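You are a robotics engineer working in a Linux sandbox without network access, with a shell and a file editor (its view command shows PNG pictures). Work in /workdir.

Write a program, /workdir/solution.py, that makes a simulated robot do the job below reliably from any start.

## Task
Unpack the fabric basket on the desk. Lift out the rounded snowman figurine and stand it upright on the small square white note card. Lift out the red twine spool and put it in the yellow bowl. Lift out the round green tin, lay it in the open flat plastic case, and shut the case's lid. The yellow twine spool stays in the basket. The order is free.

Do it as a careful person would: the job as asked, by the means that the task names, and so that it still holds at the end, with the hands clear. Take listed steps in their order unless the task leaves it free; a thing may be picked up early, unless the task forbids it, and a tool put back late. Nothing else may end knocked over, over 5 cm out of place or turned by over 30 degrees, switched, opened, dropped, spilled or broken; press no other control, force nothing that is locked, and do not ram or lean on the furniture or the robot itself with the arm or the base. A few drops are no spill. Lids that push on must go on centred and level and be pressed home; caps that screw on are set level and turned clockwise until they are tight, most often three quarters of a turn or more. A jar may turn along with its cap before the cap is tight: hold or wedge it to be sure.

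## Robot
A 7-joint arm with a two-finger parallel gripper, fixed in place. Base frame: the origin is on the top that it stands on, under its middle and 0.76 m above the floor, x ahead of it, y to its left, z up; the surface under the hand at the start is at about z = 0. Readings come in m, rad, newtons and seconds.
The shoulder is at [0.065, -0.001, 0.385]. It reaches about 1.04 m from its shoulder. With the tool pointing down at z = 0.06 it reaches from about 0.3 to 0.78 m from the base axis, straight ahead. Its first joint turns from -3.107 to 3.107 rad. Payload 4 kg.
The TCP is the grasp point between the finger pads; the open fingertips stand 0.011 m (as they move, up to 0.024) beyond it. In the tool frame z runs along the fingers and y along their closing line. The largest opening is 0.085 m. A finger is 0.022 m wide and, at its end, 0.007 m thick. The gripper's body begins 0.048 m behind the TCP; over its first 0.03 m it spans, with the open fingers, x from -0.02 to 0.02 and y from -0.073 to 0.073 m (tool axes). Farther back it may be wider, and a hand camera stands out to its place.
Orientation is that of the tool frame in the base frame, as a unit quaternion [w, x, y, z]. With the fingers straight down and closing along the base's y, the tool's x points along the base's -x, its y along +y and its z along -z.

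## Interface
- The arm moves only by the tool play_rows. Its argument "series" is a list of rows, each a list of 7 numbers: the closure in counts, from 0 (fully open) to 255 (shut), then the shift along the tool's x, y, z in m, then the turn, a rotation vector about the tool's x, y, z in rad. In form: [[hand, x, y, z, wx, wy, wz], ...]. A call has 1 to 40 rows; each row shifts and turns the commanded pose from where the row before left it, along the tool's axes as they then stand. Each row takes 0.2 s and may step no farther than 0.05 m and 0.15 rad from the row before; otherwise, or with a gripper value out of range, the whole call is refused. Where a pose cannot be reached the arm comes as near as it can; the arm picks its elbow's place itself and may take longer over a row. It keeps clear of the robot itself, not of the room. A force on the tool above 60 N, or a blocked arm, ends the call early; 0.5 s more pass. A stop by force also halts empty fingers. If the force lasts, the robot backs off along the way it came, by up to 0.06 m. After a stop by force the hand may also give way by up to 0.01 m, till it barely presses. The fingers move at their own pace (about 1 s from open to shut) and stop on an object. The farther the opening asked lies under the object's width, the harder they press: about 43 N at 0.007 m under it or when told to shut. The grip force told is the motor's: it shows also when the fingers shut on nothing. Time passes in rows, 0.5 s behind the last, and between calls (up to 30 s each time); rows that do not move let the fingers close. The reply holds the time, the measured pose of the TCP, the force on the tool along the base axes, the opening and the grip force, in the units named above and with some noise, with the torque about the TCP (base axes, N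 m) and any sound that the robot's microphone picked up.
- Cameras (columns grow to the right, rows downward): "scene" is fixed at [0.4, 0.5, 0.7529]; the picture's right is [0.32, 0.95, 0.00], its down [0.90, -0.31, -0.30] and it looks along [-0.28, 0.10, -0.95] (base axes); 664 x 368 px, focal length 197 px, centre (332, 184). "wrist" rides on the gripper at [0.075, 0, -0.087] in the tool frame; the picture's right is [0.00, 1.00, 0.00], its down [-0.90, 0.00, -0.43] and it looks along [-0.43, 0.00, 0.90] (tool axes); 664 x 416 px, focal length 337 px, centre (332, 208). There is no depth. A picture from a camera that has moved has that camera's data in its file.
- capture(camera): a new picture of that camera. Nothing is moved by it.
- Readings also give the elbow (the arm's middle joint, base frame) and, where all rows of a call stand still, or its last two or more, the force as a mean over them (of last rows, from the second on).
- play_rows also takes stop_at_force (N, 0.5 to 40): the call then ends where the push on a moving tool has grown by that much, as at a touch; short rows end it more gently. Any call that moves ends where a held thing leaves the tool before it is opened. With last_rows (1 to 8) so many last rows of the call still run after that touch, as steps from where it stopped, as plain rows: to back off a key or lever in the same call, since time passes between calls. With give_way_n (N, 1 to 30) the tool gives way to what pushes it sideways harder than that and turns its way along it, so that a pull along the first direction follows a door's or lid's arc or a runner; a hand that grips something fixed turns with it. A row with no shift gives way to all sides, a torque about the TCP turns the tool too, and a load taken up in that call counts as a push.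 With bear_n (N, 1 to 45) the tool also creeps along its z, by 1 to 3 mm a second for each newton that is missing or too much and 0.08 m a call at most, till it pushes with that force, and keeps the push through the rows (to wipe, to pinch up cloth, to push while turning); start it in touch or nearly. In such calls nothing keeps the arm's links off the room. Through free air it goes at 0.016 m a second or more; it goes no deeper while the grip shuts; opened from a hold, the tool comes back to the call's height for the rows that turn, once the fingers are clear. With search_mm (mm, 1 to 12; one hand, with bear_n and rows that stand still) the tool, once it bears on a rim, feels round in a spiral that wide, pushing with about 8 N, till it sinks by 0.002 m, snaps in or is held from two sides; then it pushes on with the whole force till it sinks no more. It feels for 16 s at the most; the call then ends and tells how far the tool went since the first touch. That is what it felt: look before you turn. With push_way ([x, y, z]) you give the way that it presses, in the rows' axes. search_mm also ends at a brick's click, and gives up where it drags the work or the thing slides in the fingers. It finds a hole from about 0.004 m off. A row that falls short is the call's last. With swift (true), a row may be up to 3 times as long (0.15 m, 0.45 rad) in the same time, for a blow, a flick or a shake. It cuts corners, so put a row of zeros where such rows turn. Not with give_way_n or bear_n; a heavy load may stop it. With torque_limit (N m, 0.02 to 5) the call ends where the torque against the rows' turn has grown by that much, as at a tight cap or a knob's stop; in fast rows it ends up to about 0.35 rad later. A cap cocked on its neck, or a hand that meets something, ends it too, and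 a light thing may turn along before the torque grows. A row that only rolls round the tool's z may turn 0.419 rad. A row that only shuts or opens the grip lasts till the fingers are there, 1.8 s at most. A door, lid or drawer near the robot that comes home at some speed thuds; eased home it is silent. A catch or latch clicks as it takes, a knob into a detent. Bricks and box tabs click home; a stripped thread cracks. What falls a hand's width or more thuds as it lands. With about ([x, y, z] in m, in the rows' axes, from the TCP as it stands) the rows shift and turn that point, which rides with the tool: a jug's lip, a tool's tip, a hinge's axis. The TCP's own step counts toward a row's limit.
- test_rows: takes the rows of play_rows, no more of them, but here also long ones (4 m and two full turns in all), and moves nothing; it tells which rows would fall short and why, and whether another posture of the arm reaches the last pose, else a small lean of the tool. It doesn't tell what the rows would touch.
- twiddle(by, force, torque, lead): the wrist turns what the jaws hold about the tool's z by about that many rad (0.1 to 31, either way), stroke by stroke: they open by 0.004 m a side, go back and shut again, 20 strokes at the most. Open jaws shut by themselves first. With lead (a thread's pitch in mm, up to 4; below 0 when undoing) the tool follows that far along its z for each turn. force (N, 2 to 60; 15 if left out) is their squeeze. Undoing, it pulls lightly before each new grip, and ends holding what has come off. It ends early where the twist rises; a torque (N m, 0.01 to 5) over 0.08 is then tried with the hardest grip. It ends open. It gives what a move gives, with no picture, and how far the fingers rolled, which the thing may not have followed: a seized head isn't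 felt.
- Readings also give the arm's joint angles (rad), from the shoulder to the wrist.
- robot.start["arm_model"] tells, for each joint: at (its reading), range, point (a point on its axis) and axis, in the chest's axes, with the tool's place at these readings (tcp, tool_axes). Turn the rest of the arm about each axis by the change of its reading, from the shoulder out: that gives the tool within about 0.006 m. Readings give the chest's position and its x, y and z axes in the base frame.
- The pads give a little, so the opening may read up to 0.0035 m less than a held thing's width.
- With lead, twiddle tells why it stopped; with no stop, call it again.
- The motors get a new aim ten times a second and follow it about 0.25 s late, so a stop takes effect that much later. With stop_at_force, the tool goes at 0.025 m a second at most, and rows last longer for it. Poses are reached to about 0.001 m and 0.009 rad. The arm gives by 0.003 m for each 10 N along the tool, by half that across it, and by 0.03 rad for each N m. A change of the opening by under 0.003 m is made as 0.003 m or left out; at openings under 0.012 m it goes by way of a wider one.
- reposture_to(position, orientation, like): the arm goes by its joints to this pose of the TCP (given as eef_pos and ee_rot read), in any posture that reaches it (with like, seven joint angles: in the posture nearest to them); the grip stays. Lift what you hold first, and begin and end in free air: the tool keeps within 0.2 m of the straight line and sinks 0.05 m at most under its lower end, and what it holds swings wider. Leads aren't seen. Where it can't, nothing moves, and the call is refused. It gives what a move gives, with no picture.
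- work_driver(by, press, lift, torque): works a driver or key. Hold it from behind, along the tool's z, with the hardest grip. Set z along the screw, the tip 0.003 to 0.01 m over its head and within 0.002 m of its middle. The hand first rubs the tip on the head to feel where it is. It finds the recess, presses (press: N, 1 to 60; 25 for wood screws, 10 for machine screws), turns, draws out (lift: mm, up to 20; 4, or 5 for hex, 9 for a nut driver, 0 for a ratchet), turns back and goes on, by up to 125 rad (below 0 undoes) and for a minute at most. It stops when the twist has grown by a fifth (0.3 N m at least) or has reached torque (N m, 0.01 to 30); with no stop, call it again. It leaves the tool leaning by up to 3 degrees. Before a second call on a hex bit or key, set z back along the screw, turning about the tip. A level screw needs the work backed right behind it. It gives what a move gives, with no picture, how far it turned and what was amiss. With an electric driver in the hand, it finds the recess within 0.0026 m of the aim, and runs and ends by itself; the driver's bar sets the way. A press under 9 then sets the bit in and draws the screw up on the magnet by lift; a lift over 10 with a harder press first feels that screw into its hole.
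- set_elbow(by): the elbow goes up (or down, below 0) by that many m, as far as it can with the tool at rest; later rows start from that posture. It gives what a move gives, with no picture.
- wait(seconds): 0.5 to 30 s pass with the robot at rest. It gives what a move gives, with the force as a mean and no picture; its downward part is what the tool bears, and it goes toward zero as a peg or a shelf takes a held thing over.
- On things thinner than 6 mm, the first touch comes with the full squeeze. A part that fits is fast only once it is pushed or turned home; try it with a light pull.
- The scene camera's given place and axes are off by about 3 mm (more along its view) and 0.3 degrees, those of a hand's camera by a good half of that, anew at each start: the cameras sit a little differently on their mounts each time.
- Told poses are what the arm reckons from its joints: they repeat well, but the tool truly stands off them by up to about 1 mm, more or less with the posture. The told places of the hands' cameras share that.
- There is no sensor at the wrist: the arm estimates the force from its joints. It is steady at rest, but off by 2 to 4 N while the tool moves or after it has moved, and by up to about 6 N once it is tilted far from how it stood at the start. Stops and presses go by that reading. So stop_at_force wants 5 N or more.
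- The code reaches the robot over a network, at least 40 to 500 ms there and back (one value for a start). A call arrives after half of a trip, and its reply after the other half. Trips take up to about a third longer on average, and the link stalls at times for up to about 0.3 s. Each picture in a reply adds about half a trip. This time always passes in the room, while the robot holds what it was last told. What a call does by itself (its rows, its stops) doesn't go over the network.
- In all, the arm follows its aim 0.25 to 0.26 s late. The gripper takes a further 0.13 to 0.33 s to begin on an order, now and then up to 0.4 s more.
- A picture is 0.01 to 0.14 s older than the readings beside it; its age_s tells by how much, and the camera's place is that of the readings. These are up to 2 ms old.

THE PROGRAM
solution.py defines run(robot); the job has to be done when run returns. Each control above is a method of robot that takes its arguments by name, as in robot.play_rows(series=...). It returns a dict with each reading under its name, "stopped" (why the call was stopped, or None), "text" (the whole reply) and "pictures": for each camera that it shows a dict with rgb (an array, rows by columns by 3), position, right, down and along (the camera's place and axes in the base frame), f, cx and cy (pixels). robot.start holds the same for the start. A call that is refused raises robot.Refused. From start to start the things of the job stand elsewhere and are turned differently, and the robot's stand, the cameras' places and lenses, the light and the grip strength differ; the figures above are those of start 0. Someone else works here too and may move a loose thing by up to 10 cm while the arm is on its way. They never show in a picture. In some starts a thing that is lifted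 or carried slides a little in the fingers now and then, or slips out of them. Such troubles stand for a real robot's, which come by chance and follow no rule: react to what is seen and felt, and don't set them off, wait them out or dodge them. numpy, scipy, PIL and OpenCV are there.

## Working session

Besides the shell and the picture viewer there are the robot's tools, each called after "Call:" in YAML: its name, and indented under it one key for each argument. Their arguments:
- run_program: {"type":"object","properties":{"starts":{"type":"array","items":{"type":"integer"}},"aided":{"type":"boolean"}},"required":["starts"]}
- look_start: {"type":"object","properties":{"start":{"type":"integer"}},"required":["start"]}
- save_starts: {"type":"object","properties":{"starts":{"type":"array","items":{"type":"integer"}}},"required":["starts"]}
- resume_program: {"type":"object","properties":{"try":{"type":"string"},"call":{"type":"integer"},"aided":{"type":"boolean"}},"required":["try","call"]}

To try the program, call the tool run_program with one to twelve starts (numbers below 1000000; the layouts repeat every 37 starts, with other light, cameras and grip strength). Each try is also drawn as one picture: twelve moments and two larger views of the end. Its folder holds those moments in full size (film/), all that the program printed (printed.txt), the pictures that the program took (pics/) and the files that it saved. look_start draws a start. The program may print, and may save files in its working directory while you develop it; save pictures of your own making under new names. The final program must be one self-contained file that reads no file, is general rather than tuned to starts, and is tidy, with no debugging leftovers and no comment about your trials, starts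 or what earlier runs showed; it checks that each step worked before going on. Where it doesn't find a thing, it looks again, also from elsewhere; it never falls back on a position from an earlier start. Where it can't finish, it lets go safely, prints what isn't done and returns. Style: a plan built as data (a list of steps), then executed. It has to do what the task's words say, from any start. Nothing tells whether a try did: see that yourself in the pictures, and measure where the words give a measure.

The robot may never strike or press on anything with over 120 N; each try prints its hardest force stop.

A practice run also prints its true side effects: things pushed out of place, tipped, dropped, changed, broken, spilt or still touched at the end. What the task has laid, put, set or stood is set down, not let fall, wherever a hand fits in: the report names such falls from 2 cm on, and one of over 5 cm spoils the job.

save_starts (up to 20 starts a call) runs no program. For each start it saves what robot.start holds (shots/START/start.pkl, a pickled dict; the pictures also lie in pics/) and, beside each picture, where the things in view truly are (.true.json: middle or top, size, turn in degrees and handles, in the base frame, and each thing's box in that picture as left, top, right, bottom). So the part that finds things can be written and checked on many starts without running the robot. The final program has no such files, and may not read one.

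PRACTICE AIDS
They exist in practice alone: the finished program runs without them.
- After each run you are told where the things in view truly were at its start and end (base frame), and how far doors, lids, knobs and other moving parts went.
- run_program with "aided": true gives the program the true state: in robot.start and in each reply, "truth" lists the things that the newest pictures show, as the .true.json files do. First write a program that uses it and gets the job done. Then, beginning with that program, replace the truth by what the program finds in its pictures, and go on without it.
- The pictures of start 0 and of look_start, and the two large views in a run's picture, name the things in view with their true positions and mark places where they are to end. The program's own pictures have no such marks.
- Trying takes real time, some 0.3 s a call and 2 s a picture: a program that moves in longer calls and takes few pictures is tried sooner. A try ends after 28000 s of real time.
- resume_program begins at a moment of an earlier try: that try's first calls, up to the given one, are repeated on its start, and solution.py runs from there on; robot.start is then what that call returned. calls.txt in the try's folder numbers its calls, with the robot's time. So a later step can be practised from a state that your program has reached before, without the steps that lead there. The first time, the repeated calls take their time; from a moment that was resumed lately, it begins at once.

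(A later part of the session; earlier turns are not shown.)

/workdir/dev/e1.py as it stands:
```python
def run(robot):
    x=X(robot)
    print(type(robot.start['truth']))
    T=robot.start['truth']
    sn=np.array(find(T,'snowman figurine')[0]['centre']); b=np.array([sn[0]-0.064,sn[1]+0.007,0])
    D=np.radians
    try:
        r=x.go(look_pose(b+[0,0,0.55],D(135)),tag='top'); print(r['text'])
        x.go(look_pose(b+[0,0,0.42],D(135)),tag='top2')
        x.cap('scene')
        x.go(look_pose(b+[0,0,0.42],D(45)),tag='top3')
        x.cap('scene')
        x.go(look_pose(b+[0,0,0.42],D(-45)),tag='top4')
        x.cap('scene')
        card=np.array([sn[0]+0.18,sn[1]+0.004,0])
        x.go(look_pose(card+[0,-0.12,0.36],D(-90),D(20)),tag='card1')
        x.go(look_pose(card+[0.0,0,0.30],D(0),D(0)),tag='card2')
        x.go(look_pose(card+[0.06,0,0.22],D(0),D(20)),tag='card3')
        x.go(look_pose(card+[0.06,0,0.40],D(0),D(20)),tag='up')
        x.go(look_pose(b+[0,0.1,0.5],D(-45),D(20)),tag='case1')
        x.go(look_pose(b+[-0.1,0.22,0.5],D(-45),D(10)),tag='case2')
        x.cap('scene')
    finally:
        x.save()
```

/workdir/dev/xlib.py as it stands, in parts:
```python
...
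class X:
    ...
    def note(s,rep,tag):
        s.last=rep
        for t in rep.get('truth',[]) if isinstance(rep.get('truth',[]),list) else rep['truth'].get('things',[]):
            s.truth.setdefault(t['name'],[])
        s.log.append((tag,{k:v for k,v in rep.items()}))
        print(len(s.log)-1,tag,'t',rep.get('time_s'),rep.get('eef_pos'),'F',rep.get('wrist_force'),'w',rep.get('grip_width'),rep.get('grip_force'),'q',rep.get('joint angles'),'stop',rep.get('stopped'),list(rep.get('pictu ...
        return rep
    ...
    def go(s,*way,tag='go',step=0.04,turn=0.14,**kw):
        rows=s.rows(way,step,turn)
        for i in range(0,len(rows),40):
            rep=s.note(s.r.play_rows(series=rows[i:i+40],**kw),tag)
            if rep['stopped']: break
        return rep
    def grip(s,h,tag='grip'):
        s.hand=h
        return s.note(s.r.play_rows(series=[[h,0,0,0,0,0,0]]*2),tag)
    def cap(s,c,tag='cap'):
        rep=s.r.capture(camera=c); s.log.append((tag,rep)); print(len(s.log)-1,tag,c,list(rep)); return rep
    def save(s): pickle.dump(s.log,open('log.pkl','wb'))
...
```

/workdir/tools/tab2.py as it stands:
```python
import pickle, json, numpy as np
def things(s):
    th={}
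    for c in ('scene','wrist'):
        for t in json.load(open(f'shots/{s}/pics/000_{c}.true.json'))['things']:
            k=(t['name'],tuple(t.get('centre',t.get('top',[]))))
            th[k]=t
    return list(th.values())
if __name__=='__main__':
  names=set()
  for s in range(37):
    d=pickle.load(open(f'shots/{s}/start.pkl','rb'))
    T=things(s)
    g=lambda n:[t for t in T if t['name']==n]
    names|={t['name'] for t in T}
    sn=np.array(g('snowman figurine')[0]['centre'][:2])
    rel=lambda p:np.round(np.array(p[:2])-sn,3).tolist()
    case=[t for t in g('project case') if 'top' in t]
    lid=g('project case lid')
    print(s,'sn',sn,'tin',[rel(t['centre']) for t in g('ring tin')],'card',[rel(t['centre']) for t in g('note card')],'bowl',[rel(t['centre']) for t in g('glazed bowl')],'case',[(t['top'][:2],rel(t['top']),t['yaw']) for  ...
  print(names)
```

Call:
run_program:
  starts: [3]
  aided: true

```text
start 3: the program ran to its end; ended at 23 s after 14 calls; force stops 0; side effects: none; picture: runs/004_start3/film.png
truly, at the start (base frame, m): snowman figurine middle [0.495, 0.17, 0.109], turned 135.0 degrees; note card middle [0.675, 0.173, 0.0], turned 170.0 degrees; twine spool middle [0.431, 0.24, 0.068], turned 135.0 degrees; glazed bowl middle [0.627, 0.327, 0.026], turned -132.0 degrees; ring tin middle [0.375, 0.177, 0.049], turned 135.0 degrees; project case top [0.285, 0.457, 0.003], turned 45.0 degrees; project case lid middle [0.22, 0.523, 0.163], turned to 80.0 degrees (shut 0.0, open 88.0); fabric basket middle [0.431, 0.177, 0.113], turned 135.0 degrees; twine spool middle [0.431, 0.106, 0.068], turned 135.0 degrees
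truly, at the end (base frame, m): twine spool middle [0.431, 0.24, 0.068], turned 135.0 degrees; ring tin middle [0.375, 0.177, 0.049], turned 135.0 degrees; project case top [0.285, 0.457, 0.003], turned 45.0 degrees; project case lid middle [0.22, 0.523, 0.163], turned to 80.0 degrees (shut 0.0, open 88.0); grey curtain middle [0.147, 0.549, 0.672], its own corners [[-0.077, 0.35, 0.041], [0.343, 0.759, 0.037], [0.298, 0.735, 1.305], [-0.038, 0.399, 1.305]], 3% lying open; project case middle [0.285, 0.457, 0.025], turned 45.0 degrees; paper pad middle [0.264, 0.436, 0.01], turned 51.0 degrees; pearl pack middle [0.366, 0.539, 0.009], turned 45.0 degrees; fabric basket middle [0.431, 0.177, 0.113], turned 135.0 degrees; tab box middle [0.527, 0.385, 0.028], turned 55.0 degrees
truly, parts that move: project case lid turns from 0 (shut) to 88 (open) degrees: 80 at the start, 80 to 80 on the way, 80 at the end; floor lamp neck turns from -100 (shut) to 0 (open) degrees: -0 at the start, -0 to -0 on the way, -0 at the end
0 start t 0.0 [0.409, 0.1351, 0.516] F [0.0, 0.0, 0.0] w 0.0853 0.1 q [-0.251, 0.216, -0.805, 1.33, 0.157, 1.658, 2.615] stop None ['scene', 'wrist']
<class 'list'>
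1 top t 2.0 [0.4526, 0.1552, 0.439] F [1.8, -0.4, -0.3] w 0.0853 0.0 q [-0.237, 0.517, -0.628, 1.26, -0.106, 1.646, 1.998] stop None []
time_s: 2.0
eef_pos: [0.4526, 0.1552, 0.439]
ee_rot: [-0.205, 0.376, 0.9, 0.083]
wrist_force: [1.8, -0.4, -0.3]
moment: [-0.04, 0.38, 0.11]
grip_width: 0.0853
grip_force: 0.0
joint angles: [-0.237, 0.517, -0.628, 1.26, -0.106, 1.646, 1.998]
elbow: [0.257, -0.0541, 0.753]
joints allow a turn about the tool's z of: [5.585, -1.92]
chest position: [0.0, 0.0001, 0.3848]
chest axes: [[1.0, 0.0, 0.0], [0.0, 1.0, 0.0], [0.0, 0.0, 1.0]]
2 top2 t 3.4 [0.4526, 0.1556, 0.3092] F [-0.3, -1.4, -1.6] w 0.0853 0.0 q [-0.248, 0.628, -0.606, 1.531, -0.056, 1.29, 2.079] stop None []
3 cap scene ['stopped', 'text', 'taken', 'truth', 'pictures']
4 top3 t 6.4 [0.4105, 0.1561, 0.3093] F [2.3, -1.2, 0.8] w 0.0853 0.0 q [-0.159, 0.101, -0.421, 2.236, -0.417, 0.457, 0.878] stop None []
5 cap scene ['stopped', 'text', 'taken', 'truth', 'pictures']
6 top4 t 10.4 [0.4084, 0.1984, 0.3083] F [-0.6, -0.7, 0.5] w 0.0853 0.0 q [1.091, 0.346, 0.309, 1.902, 0.426, 0.962, -1.847] stop None []
7 cap scene ['stopped', 'text', 'taken', 'truth', 'pictures']
8 card1 t 12.7 [0.6753, 0.1206, 0.2658] F [-0.3, 0.4, 0.4] w 0.0853 0.1 q [0.361, 0.904, 0.326, 0.916, -0.168, 1.37, -1.688] stop None []
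9 card2 t 15.8 [0.645, 0.1743, 0.1899] F [1.1, -1.6, 0.8] w 0.0853 0.1 q [0.421, 0.709, 0.082, 1.709, 0.344, 0.319, -0.675] stop None []
10 card3 t 16.9 [0.6692, 0.1737, 0.1256] F [0.7, -0.2, 1.4] w 0.0853 0.1 q [0.215, 0.995, -0.155, 1.204, 0.211, 0.869, -0.426] stop None []
11 up t 18.5 [0.6682, 0.1727, 0.306] F [0.5, -0.1, -0.9] w 0.0853 0.0 q [0.204, 0.792, -0.182, 1.004, 0.157, 1.264, -0.367] stop None []
12 case1 t 21.1 [0.384, 0.3237, 0.4066] F [-0.3, -1.2, 0.3] w 0.0853 0.0 q [0.819, 0.37, -0.044, 1.403, 0.115, 1.381, -1.665] stop None []
13 case2 t 23.2 [0.2977, 0.4316, 0.3954] F [-1.5, -0.5, 0.3] w 0.0853 0.0 q [1.169, 0.532, -0.086, 1.213, 0.283, 1.524, -2.063] stop None []
14 cap scene ['stopped', 'text', 'taken', 'truth', 'pictures']
```

```bash
cd /workdir; python3 - <<'E'
s=open('dev/xlib.py').read()
s=s.replace("""    def grip(s,h""","""    def look(s,*way,tag='look',**kw):
        s.go(*way,tag=tag,**kw); return s.cap('wrist',tag)
    def grip(s,h""")
s=s.replace("print(len(s.log)-1,tag,c,list(rep)); ","")
s=s.replace(",list(rep.get('pictures',{})))",")")
open('dev/xlib.py','w').write(s)
s=open('dev/e1.py').read().replace('x.go(','x.look(').replace("; print(r['text'])","; print(r['text'],r['taken'])")
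open('dev/e1.py','w').write(s)
E
cat dev/xlib.py dev/e1.py > solution.py
cat > tools/sheet.py <<'E'
import sys,glob,cv2,numpy as np,os
def sheet(files,out,cols=3,scale=1.0):
    ims=[]
    for f in files:
        im=cv2.imread(f); c=np.zeros((416,664,3),np.uint8); c[:im.shape[0],:im.shape[1]]=im[:416,:664]
        cv2.putText(c,os.path.basename(f)[:-4],(5,20),0,0.6,(255,0,255),2); ims.append(c)
    while len(ims)%cols: ims.append(np.zeros_like(ims[0]))
    M=np.vstack([np.hstack(ims[i:i+cols]) for i in range(0,len(ims),cols)])
    cv2.imwrite(out,cv2.resize(M,None,fx=scale,fy=scale,interpolation=cv2.INTER_AREA),[1,90])
if __name__=='__main__':
    fs=sorted(glob.glob(sys.argv[1]))
    if len(sys.argv)>2 and sys.argv[2]!='all': fs=eval('[fs[i] for i in %s]'%sys.argv[2])
    sheet(fs,'view/s.jpg',int(sys.argv[3]) if len(sys.argv)>3 else 3,float(sys.argv[4]) if len(sys.argv)>4 else 1.0)
E
```

```text
(no output)
```

Call:
run_program:
  starts: [3]
  aided: true

```text
start 3: the program ran to its end; ended at 24 s after 24 calls; force stops 0; side effects: none; picture: runs/005_start3/film.png
truly, at the start (base frame, m): snowman figurine middle [0.495, 0.17, 0.109], turned 135.0 degrees; note card middle [0.675, 0.173, 0.0], turned 170.0 degrees; twine spool middle [0.431, 0.24, 0.068], turned 135.0 degrees; glazed bowl middle [0.627, 0.327, 0.026], turned -132.0 degrees; ring tin middle [0.375, 0.177, 0.049], turned 135.0 degrees; project case top [0.285, 0.457, 0.003], turned 45.0 degrees; project case lid middle [0.22, 0.523, 0.163], turned to 80.0 degrees (shut 0.0, open 88.0); fabric basket middle [0.431, 0.177, 0.113], turned 135.0 degrees; twine spool middle [0.431, 0.106, 0.068], turned 135.0 degrees
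truly, at the end (base frame, m): twine spool middle [0.431, 0.24, 0.068], turned 135.0 degrees; ring tin middle [0.375, 0.177, 0.049], turned 135.0 degrees; project case top [0.285, 0.457, 0.003], turned 45.0 degrees; project case lid middle [0.22, 0.523, 0.163], turned to 80.0 degrees (shut 0.0, open 88.0); grey curtain middle [0.147, 0.549, 0.672], its own corners [[-0.077, 0.35, 0.041], [0.343, 0.759, 0.037], [0.298, 0.735, 1.305], [-0.038, 0.399, 1.305]], 3% lying open; project case middle [0.285, 0.457, 0.025], turned 45.0 degrees; paper pad middle [0.264, 0.436, 0.01], turned 51.0 degrees; pearl pack middle [0.366, 0.539, 0.009], turned 45.0 degrees; fabric basket middle [0.431, 0.177, 0.113], turned 135.0 degrees; tab box middle [0.527, 0.385, 0.028], turned 55.0 degrees
truly, parts that move: project case lid turns from 0 (shut) to 88 (open) degrees: 80 at the start, 80 to 80 on the way, 80 at the end; floor lamp neck turns from -100 (shut) to 0 (open) degrees: -0 at the start, -0 to -0 on the way, -0 at the end
0 start t 0.0 [0.409, 0.1351, 0.516] F [0.0, 0.0, 0.0] w 0.0853 0.1 q [-0.251, 0.216, -0.805, 1.33, 0.157, 1.658, 2.615] stop None
<class 'list'>
1 top t 2.0 [0.4529, 0.1551, 0.4394] F [1.6, -0.2, -0.7] w 0.0853 0.0 q [-0.237, 0.518, -0.628, 1.257, -0.108, 1.649, 2.002] stop None
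taken 
3 top2 t 3.5 [0.4525, 0.1556, 0.3084] F [0.4, -0.6, 0.1] w 0.0853 0.0 q [-0.246, 0.627, -0.606, 1.536, -0.052, 1.285, 2.079] stop None
6 top3 t 6.7 [0.4097, 0.1554, 0.3105] F [2.0, -1.6, -0.2] w 0.0853 0.2 q [-0.157, 0.098, -0.417, 2.232, -0.41, 0.468, 0.866] stop None
9 top4 t 10.8 [0.4094, 0.1991, 0.3084] F [-1.0, -2.0, 0.3] w 0.0853 0.1 q [1.089, 0.347, 0.309, 1.901, 0.426, 0.962, -1.841] stop None
12 card1 t 13.1 [0.6753, 0.1212, 0.2652] F [-0.7, 0.4, 1.1] w 0.0853 0.0 q [0.367, 0.906, 0.328, 0.916, -0.162, 1.368, -1.695] stop None
14 card2 t 16.2 [0.644, 0.1742, 0.19] F [0.8, -2.3, 1.3] w 0.0853 0.0 q [0.415, 0.709, 0.075, 1.707, 0.344, 0.328, -0.672] stop None
16 card3 t 17.5 [0.6702, 0.1741, 0.1268] F [1.2, -0.3, 2.1] w 0.0853 0.1 q [0.213, 0.993, -0.159, 1.206, 0.211, 0.866, -0.422] stop None
18 up t 19.1 [0.6676, 0.1736, 0.3057] F [-1.1, -1.3, 0.5] w 0.0853 0.0 q [0.209, 0.789, -0.18, 1.012, 0.164, 1.255, -0.37] stop None
20 case1 t 21.6 [0.3851, 0.3252, 0.4077] F [0.8, 0.0, -0.1] w 0.0853 0.0 q [0.796, 0.375, -0.077, 1.393, 0.126, 1.386, -1.682] stop None
22 case2 t 23.8 [0.2975, 0.4315, 0.3971] F [-0.6, 0.5, 0.6] w 0.0853 0.0 q [1.166, 0.531, -0.086, 1.21, 0.279, 1.527, -2.058] stop None
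```

```bash
cd /workdir; ls runs/005_start3 runs/005_start3/pics runs/005_start3/film | head -90 | tr '\n' ' '; python3 tools/sheet.py 'runs/005_start3/pics/*wrist.png' 'range(1,11)'; cp view/s.jpg view/a.jpg;  python3 tools/sheet.py 'runs/005_start3/pics/*scene.png' 'range(1,5)' 2 1.5
```

```text
runs/005_start3: calls.txt film film.png log.pkl pics printed.txt solution.py  runs/005_start3/film: 00_0s.png 01_4s.png 02_4s.png 03_7s.png 04_11s.png 05_11s.png 06_16s.png 07_16s.png 08_22s.png 09_24s.png 10_24s.png 11_24s.png  runs/005_start3/pics: 000_scene.json 000_scene.png 000_wrist.json 000_wrist.png 002_wrist.json 002_wrist.png 004_wrist.json 004_wrist.png 005_scene.json 005_scene.png 007_wrist.json 007_wrist.png 008_scene.json 008_scene.png 010_wrist.json 010_wrist.png 011_scene.json 011_scene.png 013_wrist.json 013_wrist.png 016_wrist.json 016_wrist.png 018_wrist.json 018_wrist.png 020_wrist.json 020_wrist.png 023_wrist.json 023_wrist.png 025_wrist.json 025_wrist.png 026_scene.json 026_scene.png 
```

View /workdir/view/a.jpg

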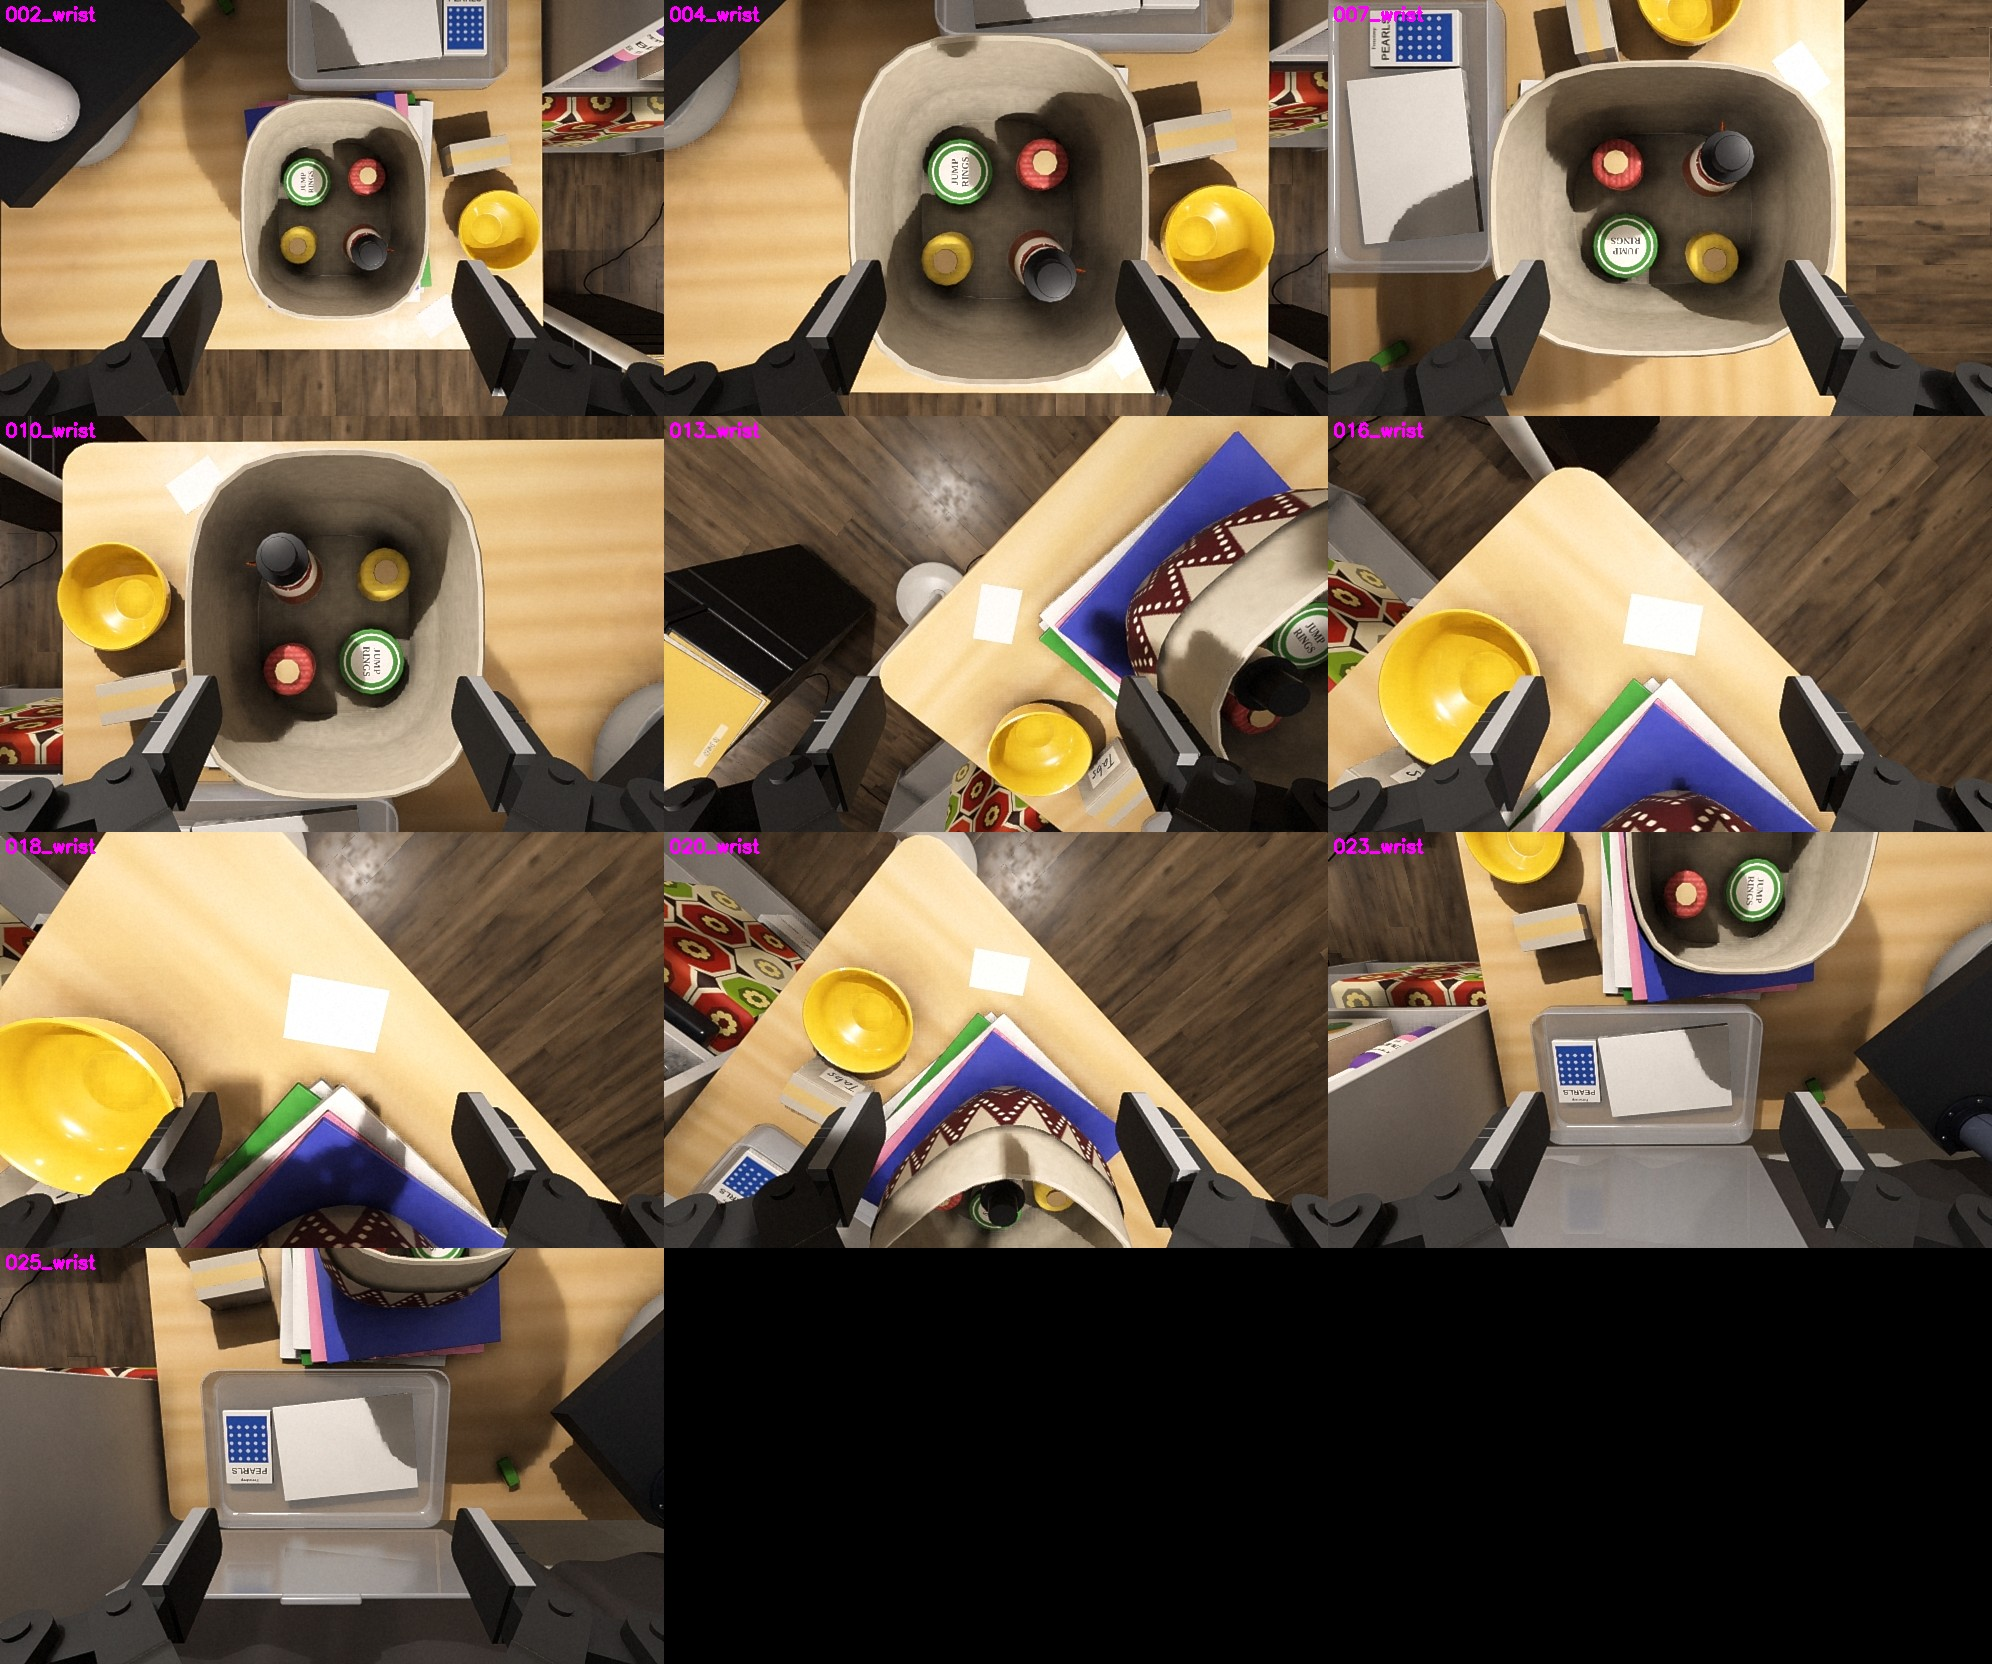

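View /workdir/view/s.jpg

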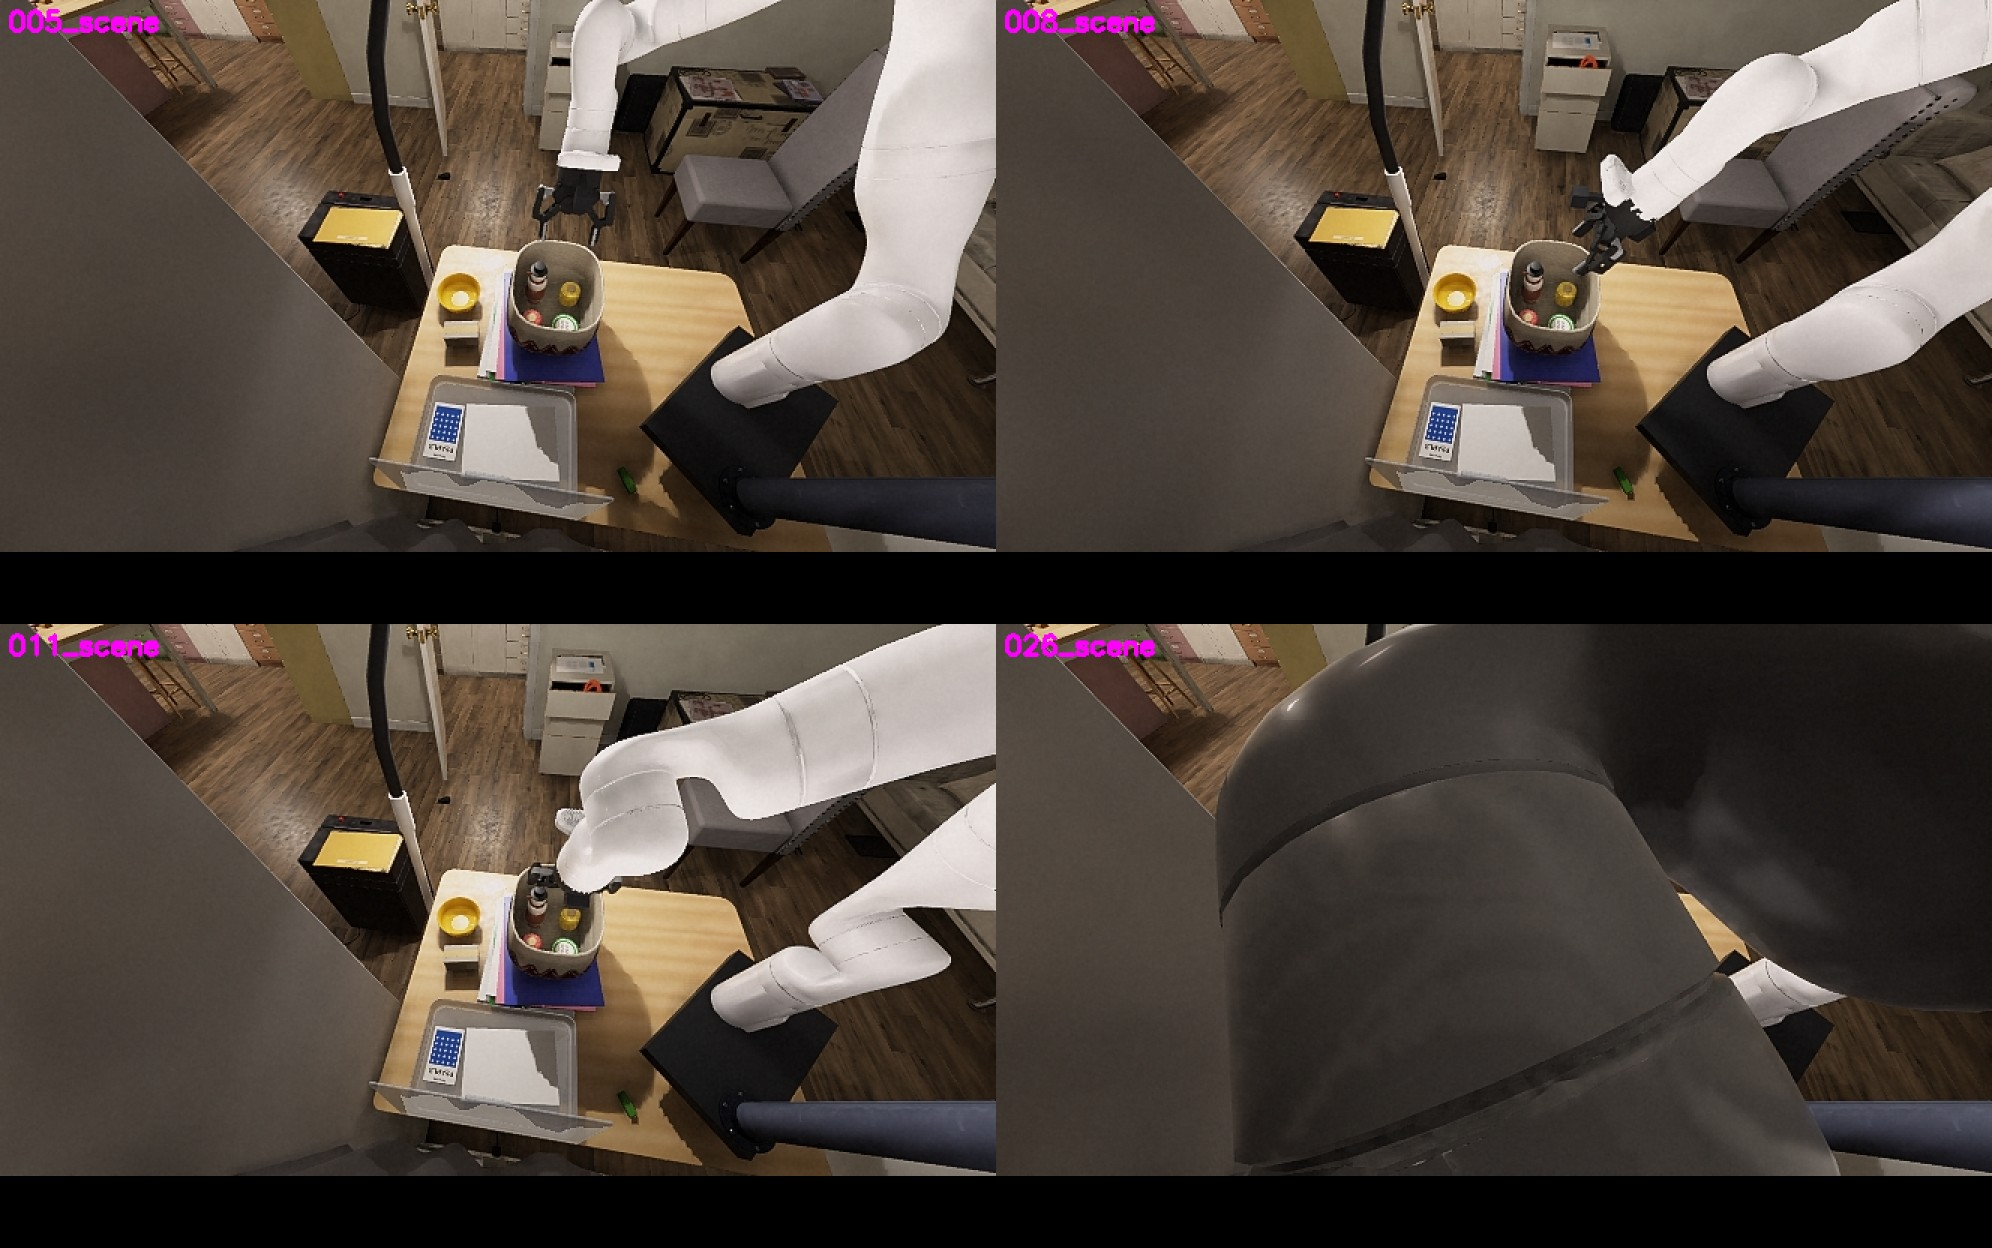

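View /workdir/runs/005_start3/film.png

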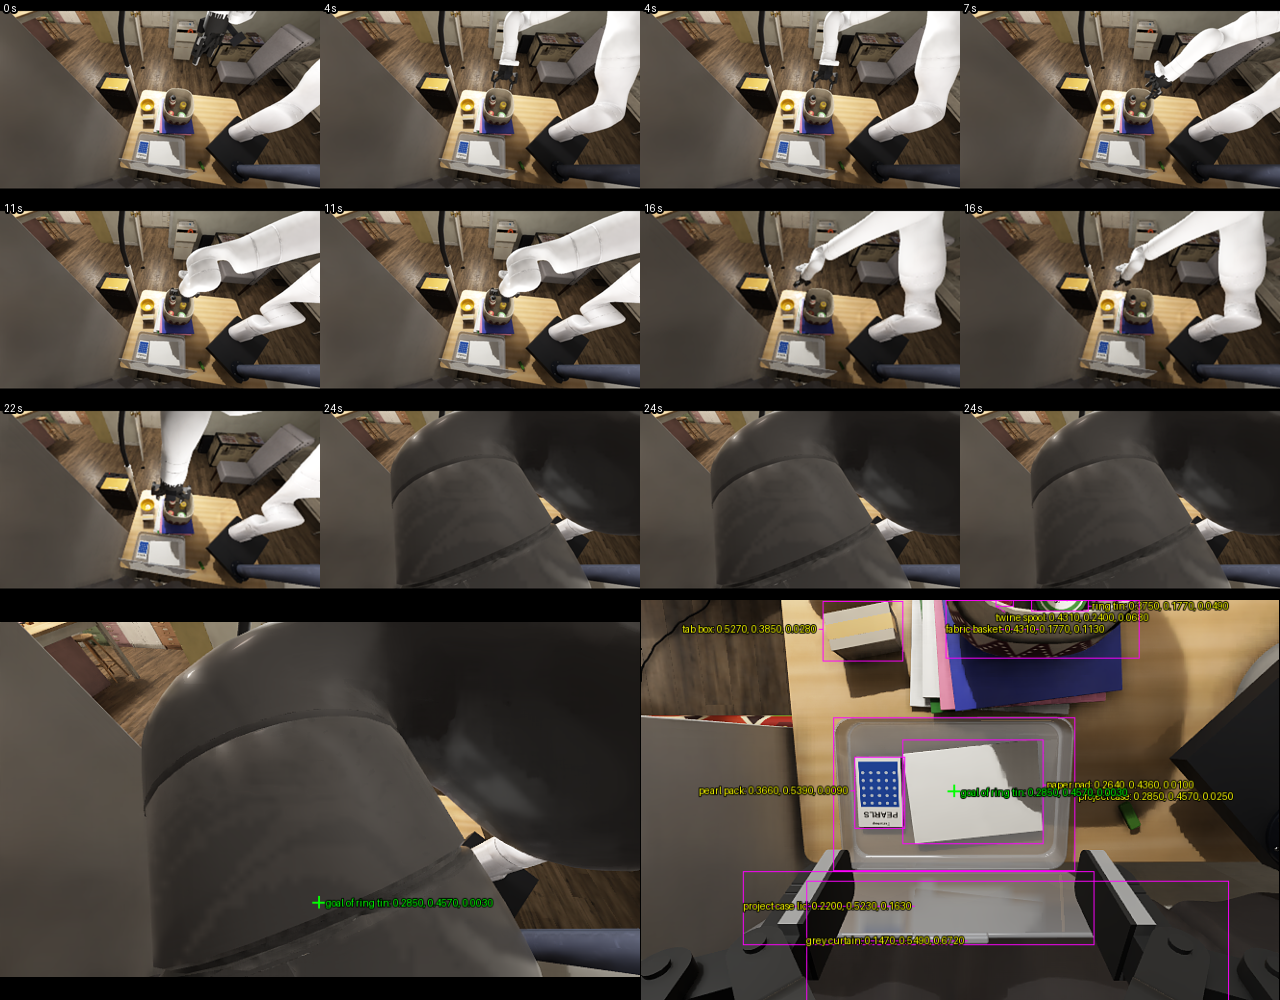

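```bash
cd /workdir; cat runs/005_start3/calls.txt | head -8; python3 - <<'E'
import pickle,cv2,numpy as np
def W(s,c='wrist'): return pickle.load(open(f'shots/{s}/start.pkl','rb'))['pictures'][c]['rgb'][:,:,::-1]
g=lambda im:(255*(im/255.)**0.6).astype(np.uint8)
a=cv2.resize(g(W(20)[70:170,470:600]),None,fx=5,fy=5,interpolation=cv2.INTER_CUBIC)
b=cv2.resize(g(W(29)[295:395,200:300]),None,fx=5,fy=5,interpolation=cv2.INTER_CUBIC)
c=cv2.resize(g(W(8,'scene')[70:170,465:605]),None,fx=5,fy=5,interpolation=cv2.INTER_CUBIC)
cv2.imwrite('view/s.jpg',np.hstack([a,b,c]))
E
```

```text
1 2.0 s play_rows
2 2.1 s capture
3 3.5 s play_rows
4 3.6 s capture
5 3.7 s capture
6 6.7 s play_rows
7 6.8 s capture
8 6.9 s capture
```

View /workdir/view/s.jpg

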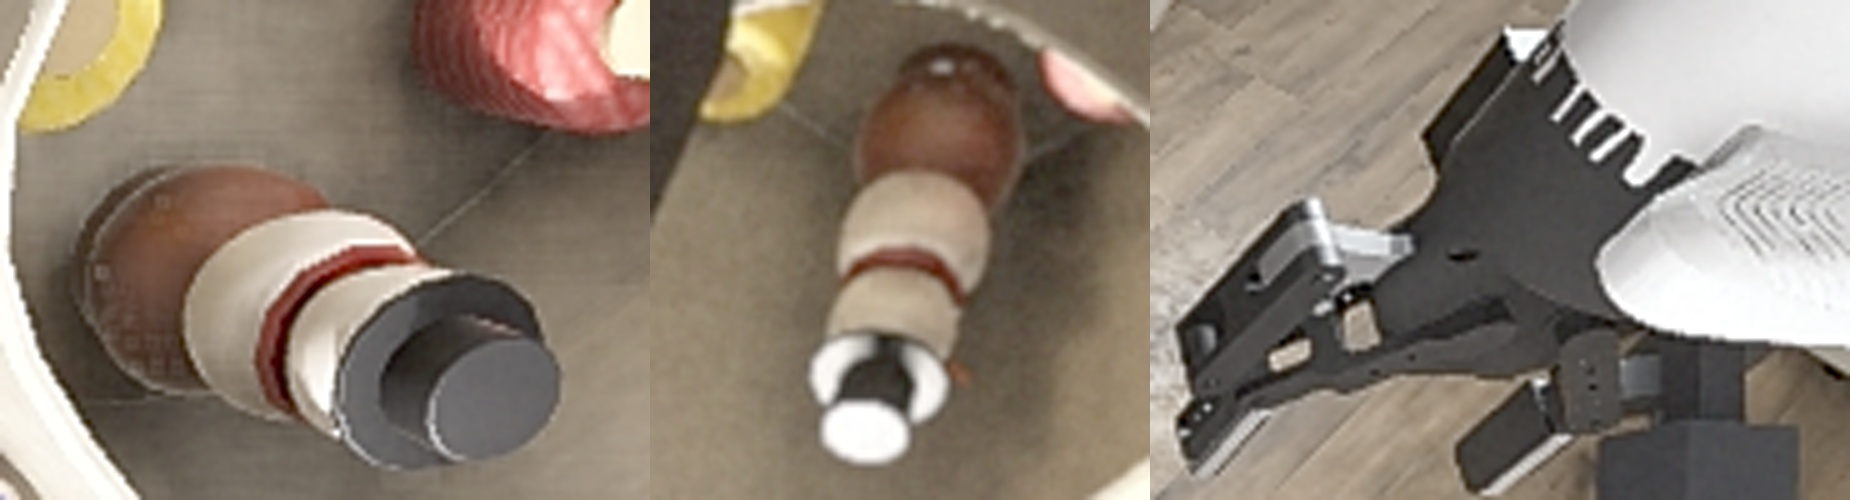

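```bash
cd /workdir; cat > tools/geo.py <<'E'
import pickle,cv2,numpy as np,json,glob
def start(s): return pickle.load(open(f'shots/{s}/start.pkl','rb'))
def load(path):
    d=json.load(open(path.replace('.png','.json')))
    d={k:(np.array(v) if isinstance(v,list) else v) for k,v in d.items()}
    d['rgb']=cv2.imread(path)[:,:,::-1].copy(); return d
def proj(p,P):
    Q=np.asarray(P,float)-p['position']
    z=Q@p['along']
    return np.stack([p['cx']+p['f']*(Q@p['right'])/z-0.5,p['cy']+p['f']*(Q@p['down'])/z-0.5],-1)
def rect(p,o,u,v,ru,rv,res):
    U,V=np.meshgrid(np.arange(ru[0],ru[1],res),np.arange(rv[1],rv[0],-res))
    P=np.array(o)+U[...,None]*np.array(u)+V[...,None]*np.array(v)
    m=proj(p,P).astype(np.float32)
    return cv2.remap(p['rgb'][:,:,::-1].copy(),m[...,0],m[...,1],cv2.INTER_CUBIC)
def grid(im,ru,rv,res,step=0.01,lab=2):
    im=im.copy(); o=im.copy()
    for k in range(int(np.ceil(ru[0]/step)),int(ru[1]/step)+1):
        x=int(round((k*step-ru[0])/res)); cv2.line(o,(x,0),(x,im.shape[0]),(255,255,0),1)
        if k%lab==0: cv2.putText(im,'%d'%round(k*step*1000),(x,12),0,0.4,(255,0,255),1);cv2.putText(o,'%d'%round(k*step*1000),(x,12),0,0.4,(255,0,255),1)
    for k in range(int(np.ceil(rv[0]/step)),int(rv[1]/step)+1):
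        y=int(round((rv[1]-k*step)/res)); cv2.line(o,(0,y),(im.shape[1],y),(255,255,0),1)
        if k%lab==0: cv2.putText(im,'%d'%round(k*step*1000),(0,y),0,0.4,(255,0,255),1);cv2.putText(o,'%d'%round(k*step*1000),(0,y),0,0.4,(255,0,255),1)
    return cv2.addWeighted(im,0.7,o,0.3,0)
def gam(im,g=0.6): return (255*(im/255.)**g).astype(np.uint8)
E
python3 - <<'E'
import sys; sys.path.insert(0,'tools')
from geo import *
from tab2 import things
ims=[]
for s in (20,29,7):
    p=start(s)['pictures']['wrist']; sn=np.array([t for t in things(s) if t['name']=='snowman figurine'][0]['centre']); sn[2]=0.037
    d=sn-p['position']; d[2]=0; d/=np.linalg.norm(d); u=np.array([d[1],-d[0],0])
    ru,rv=(-0.04,0.04),(-0.04,0.18)
    ims.append(grid(gam(rect(p,sn,u,[0,0,1],ru,rv,0.00025)),ru,rv,0.00025))
p=load('runs/005_start3/pics/010_wrist.png')
ru=rv=(-0.1375,0.1375)
b=grid(rect(p,[0.431,0.177,0.196],[.7071,.7071,0],[-.7071,.7071,0],ru,rv,0.0003125),ru,rv,0.0003125)
ims.append(b[:ims[0].shape[0]])
cv2.imwrite('view/s.jpg',np.hstack([i[:880] for i in ims]))
E
```

```text
(no output)
```

View /workdir/view/s.jpg

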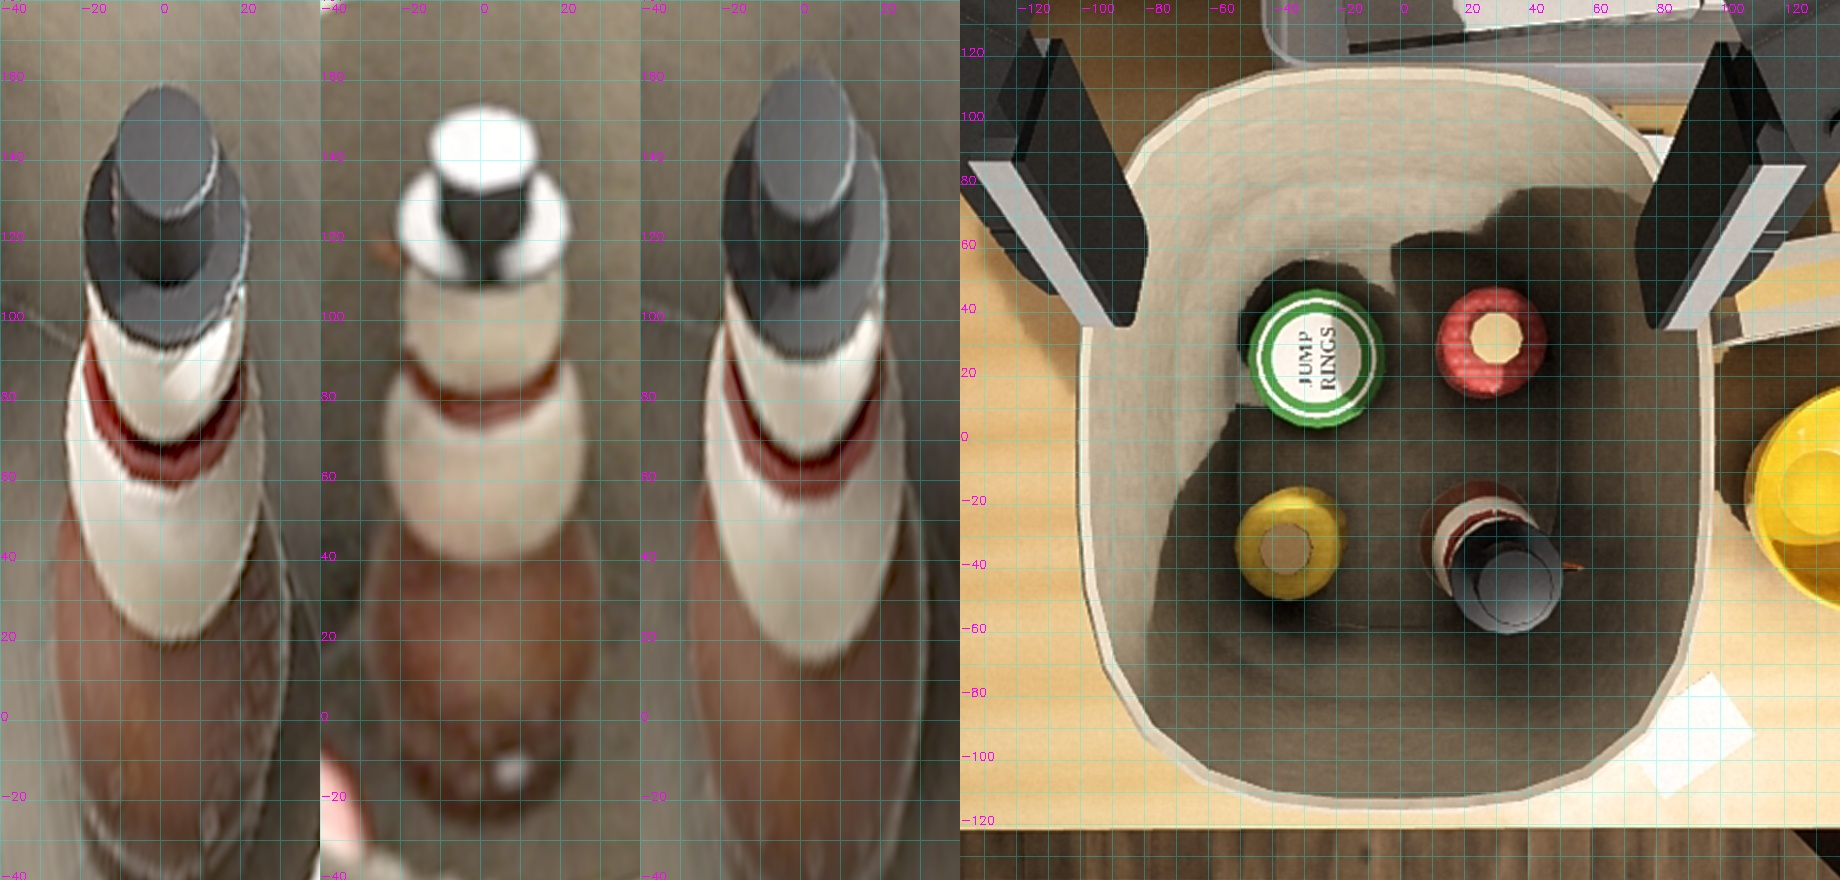

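```bash
cd /workdir; cat > dev/e2.py <<'E'
def run(robot):
    x=X(robot)
    c=robot.start['pictures']['scene']['position']
    a=np.radians(35); r=np.array([.8*np.cos(a),-.6*np.cos(a),-np.sin(a)]); z=np.array([-.8*np.sin(a),.6*np.sin(a),-np.cos(a)])
    tcp=c+0.22*r+0.1*z
    try:
        for xx,hs in ((-r,(0,130)),(np.cross(z,-r),()),(np.cross(z,r),(0,)),(r,(0,130,255))):
            if not hs: continue
            R=np.array([xx,np.cross(z,xx),z]).T
            x.go((tcp,R))
            for h in hs:
                x.grip(h); x.cap('scene')
        for h in (20,40,60,80,100,120,140,160,180,200,220,0):
            x.grip(h); x.cap('wrist')
    finally:
        x.save()
E
cat dev/xlib.py dev/e2.py > solution.py
```

```text
(no output)
```

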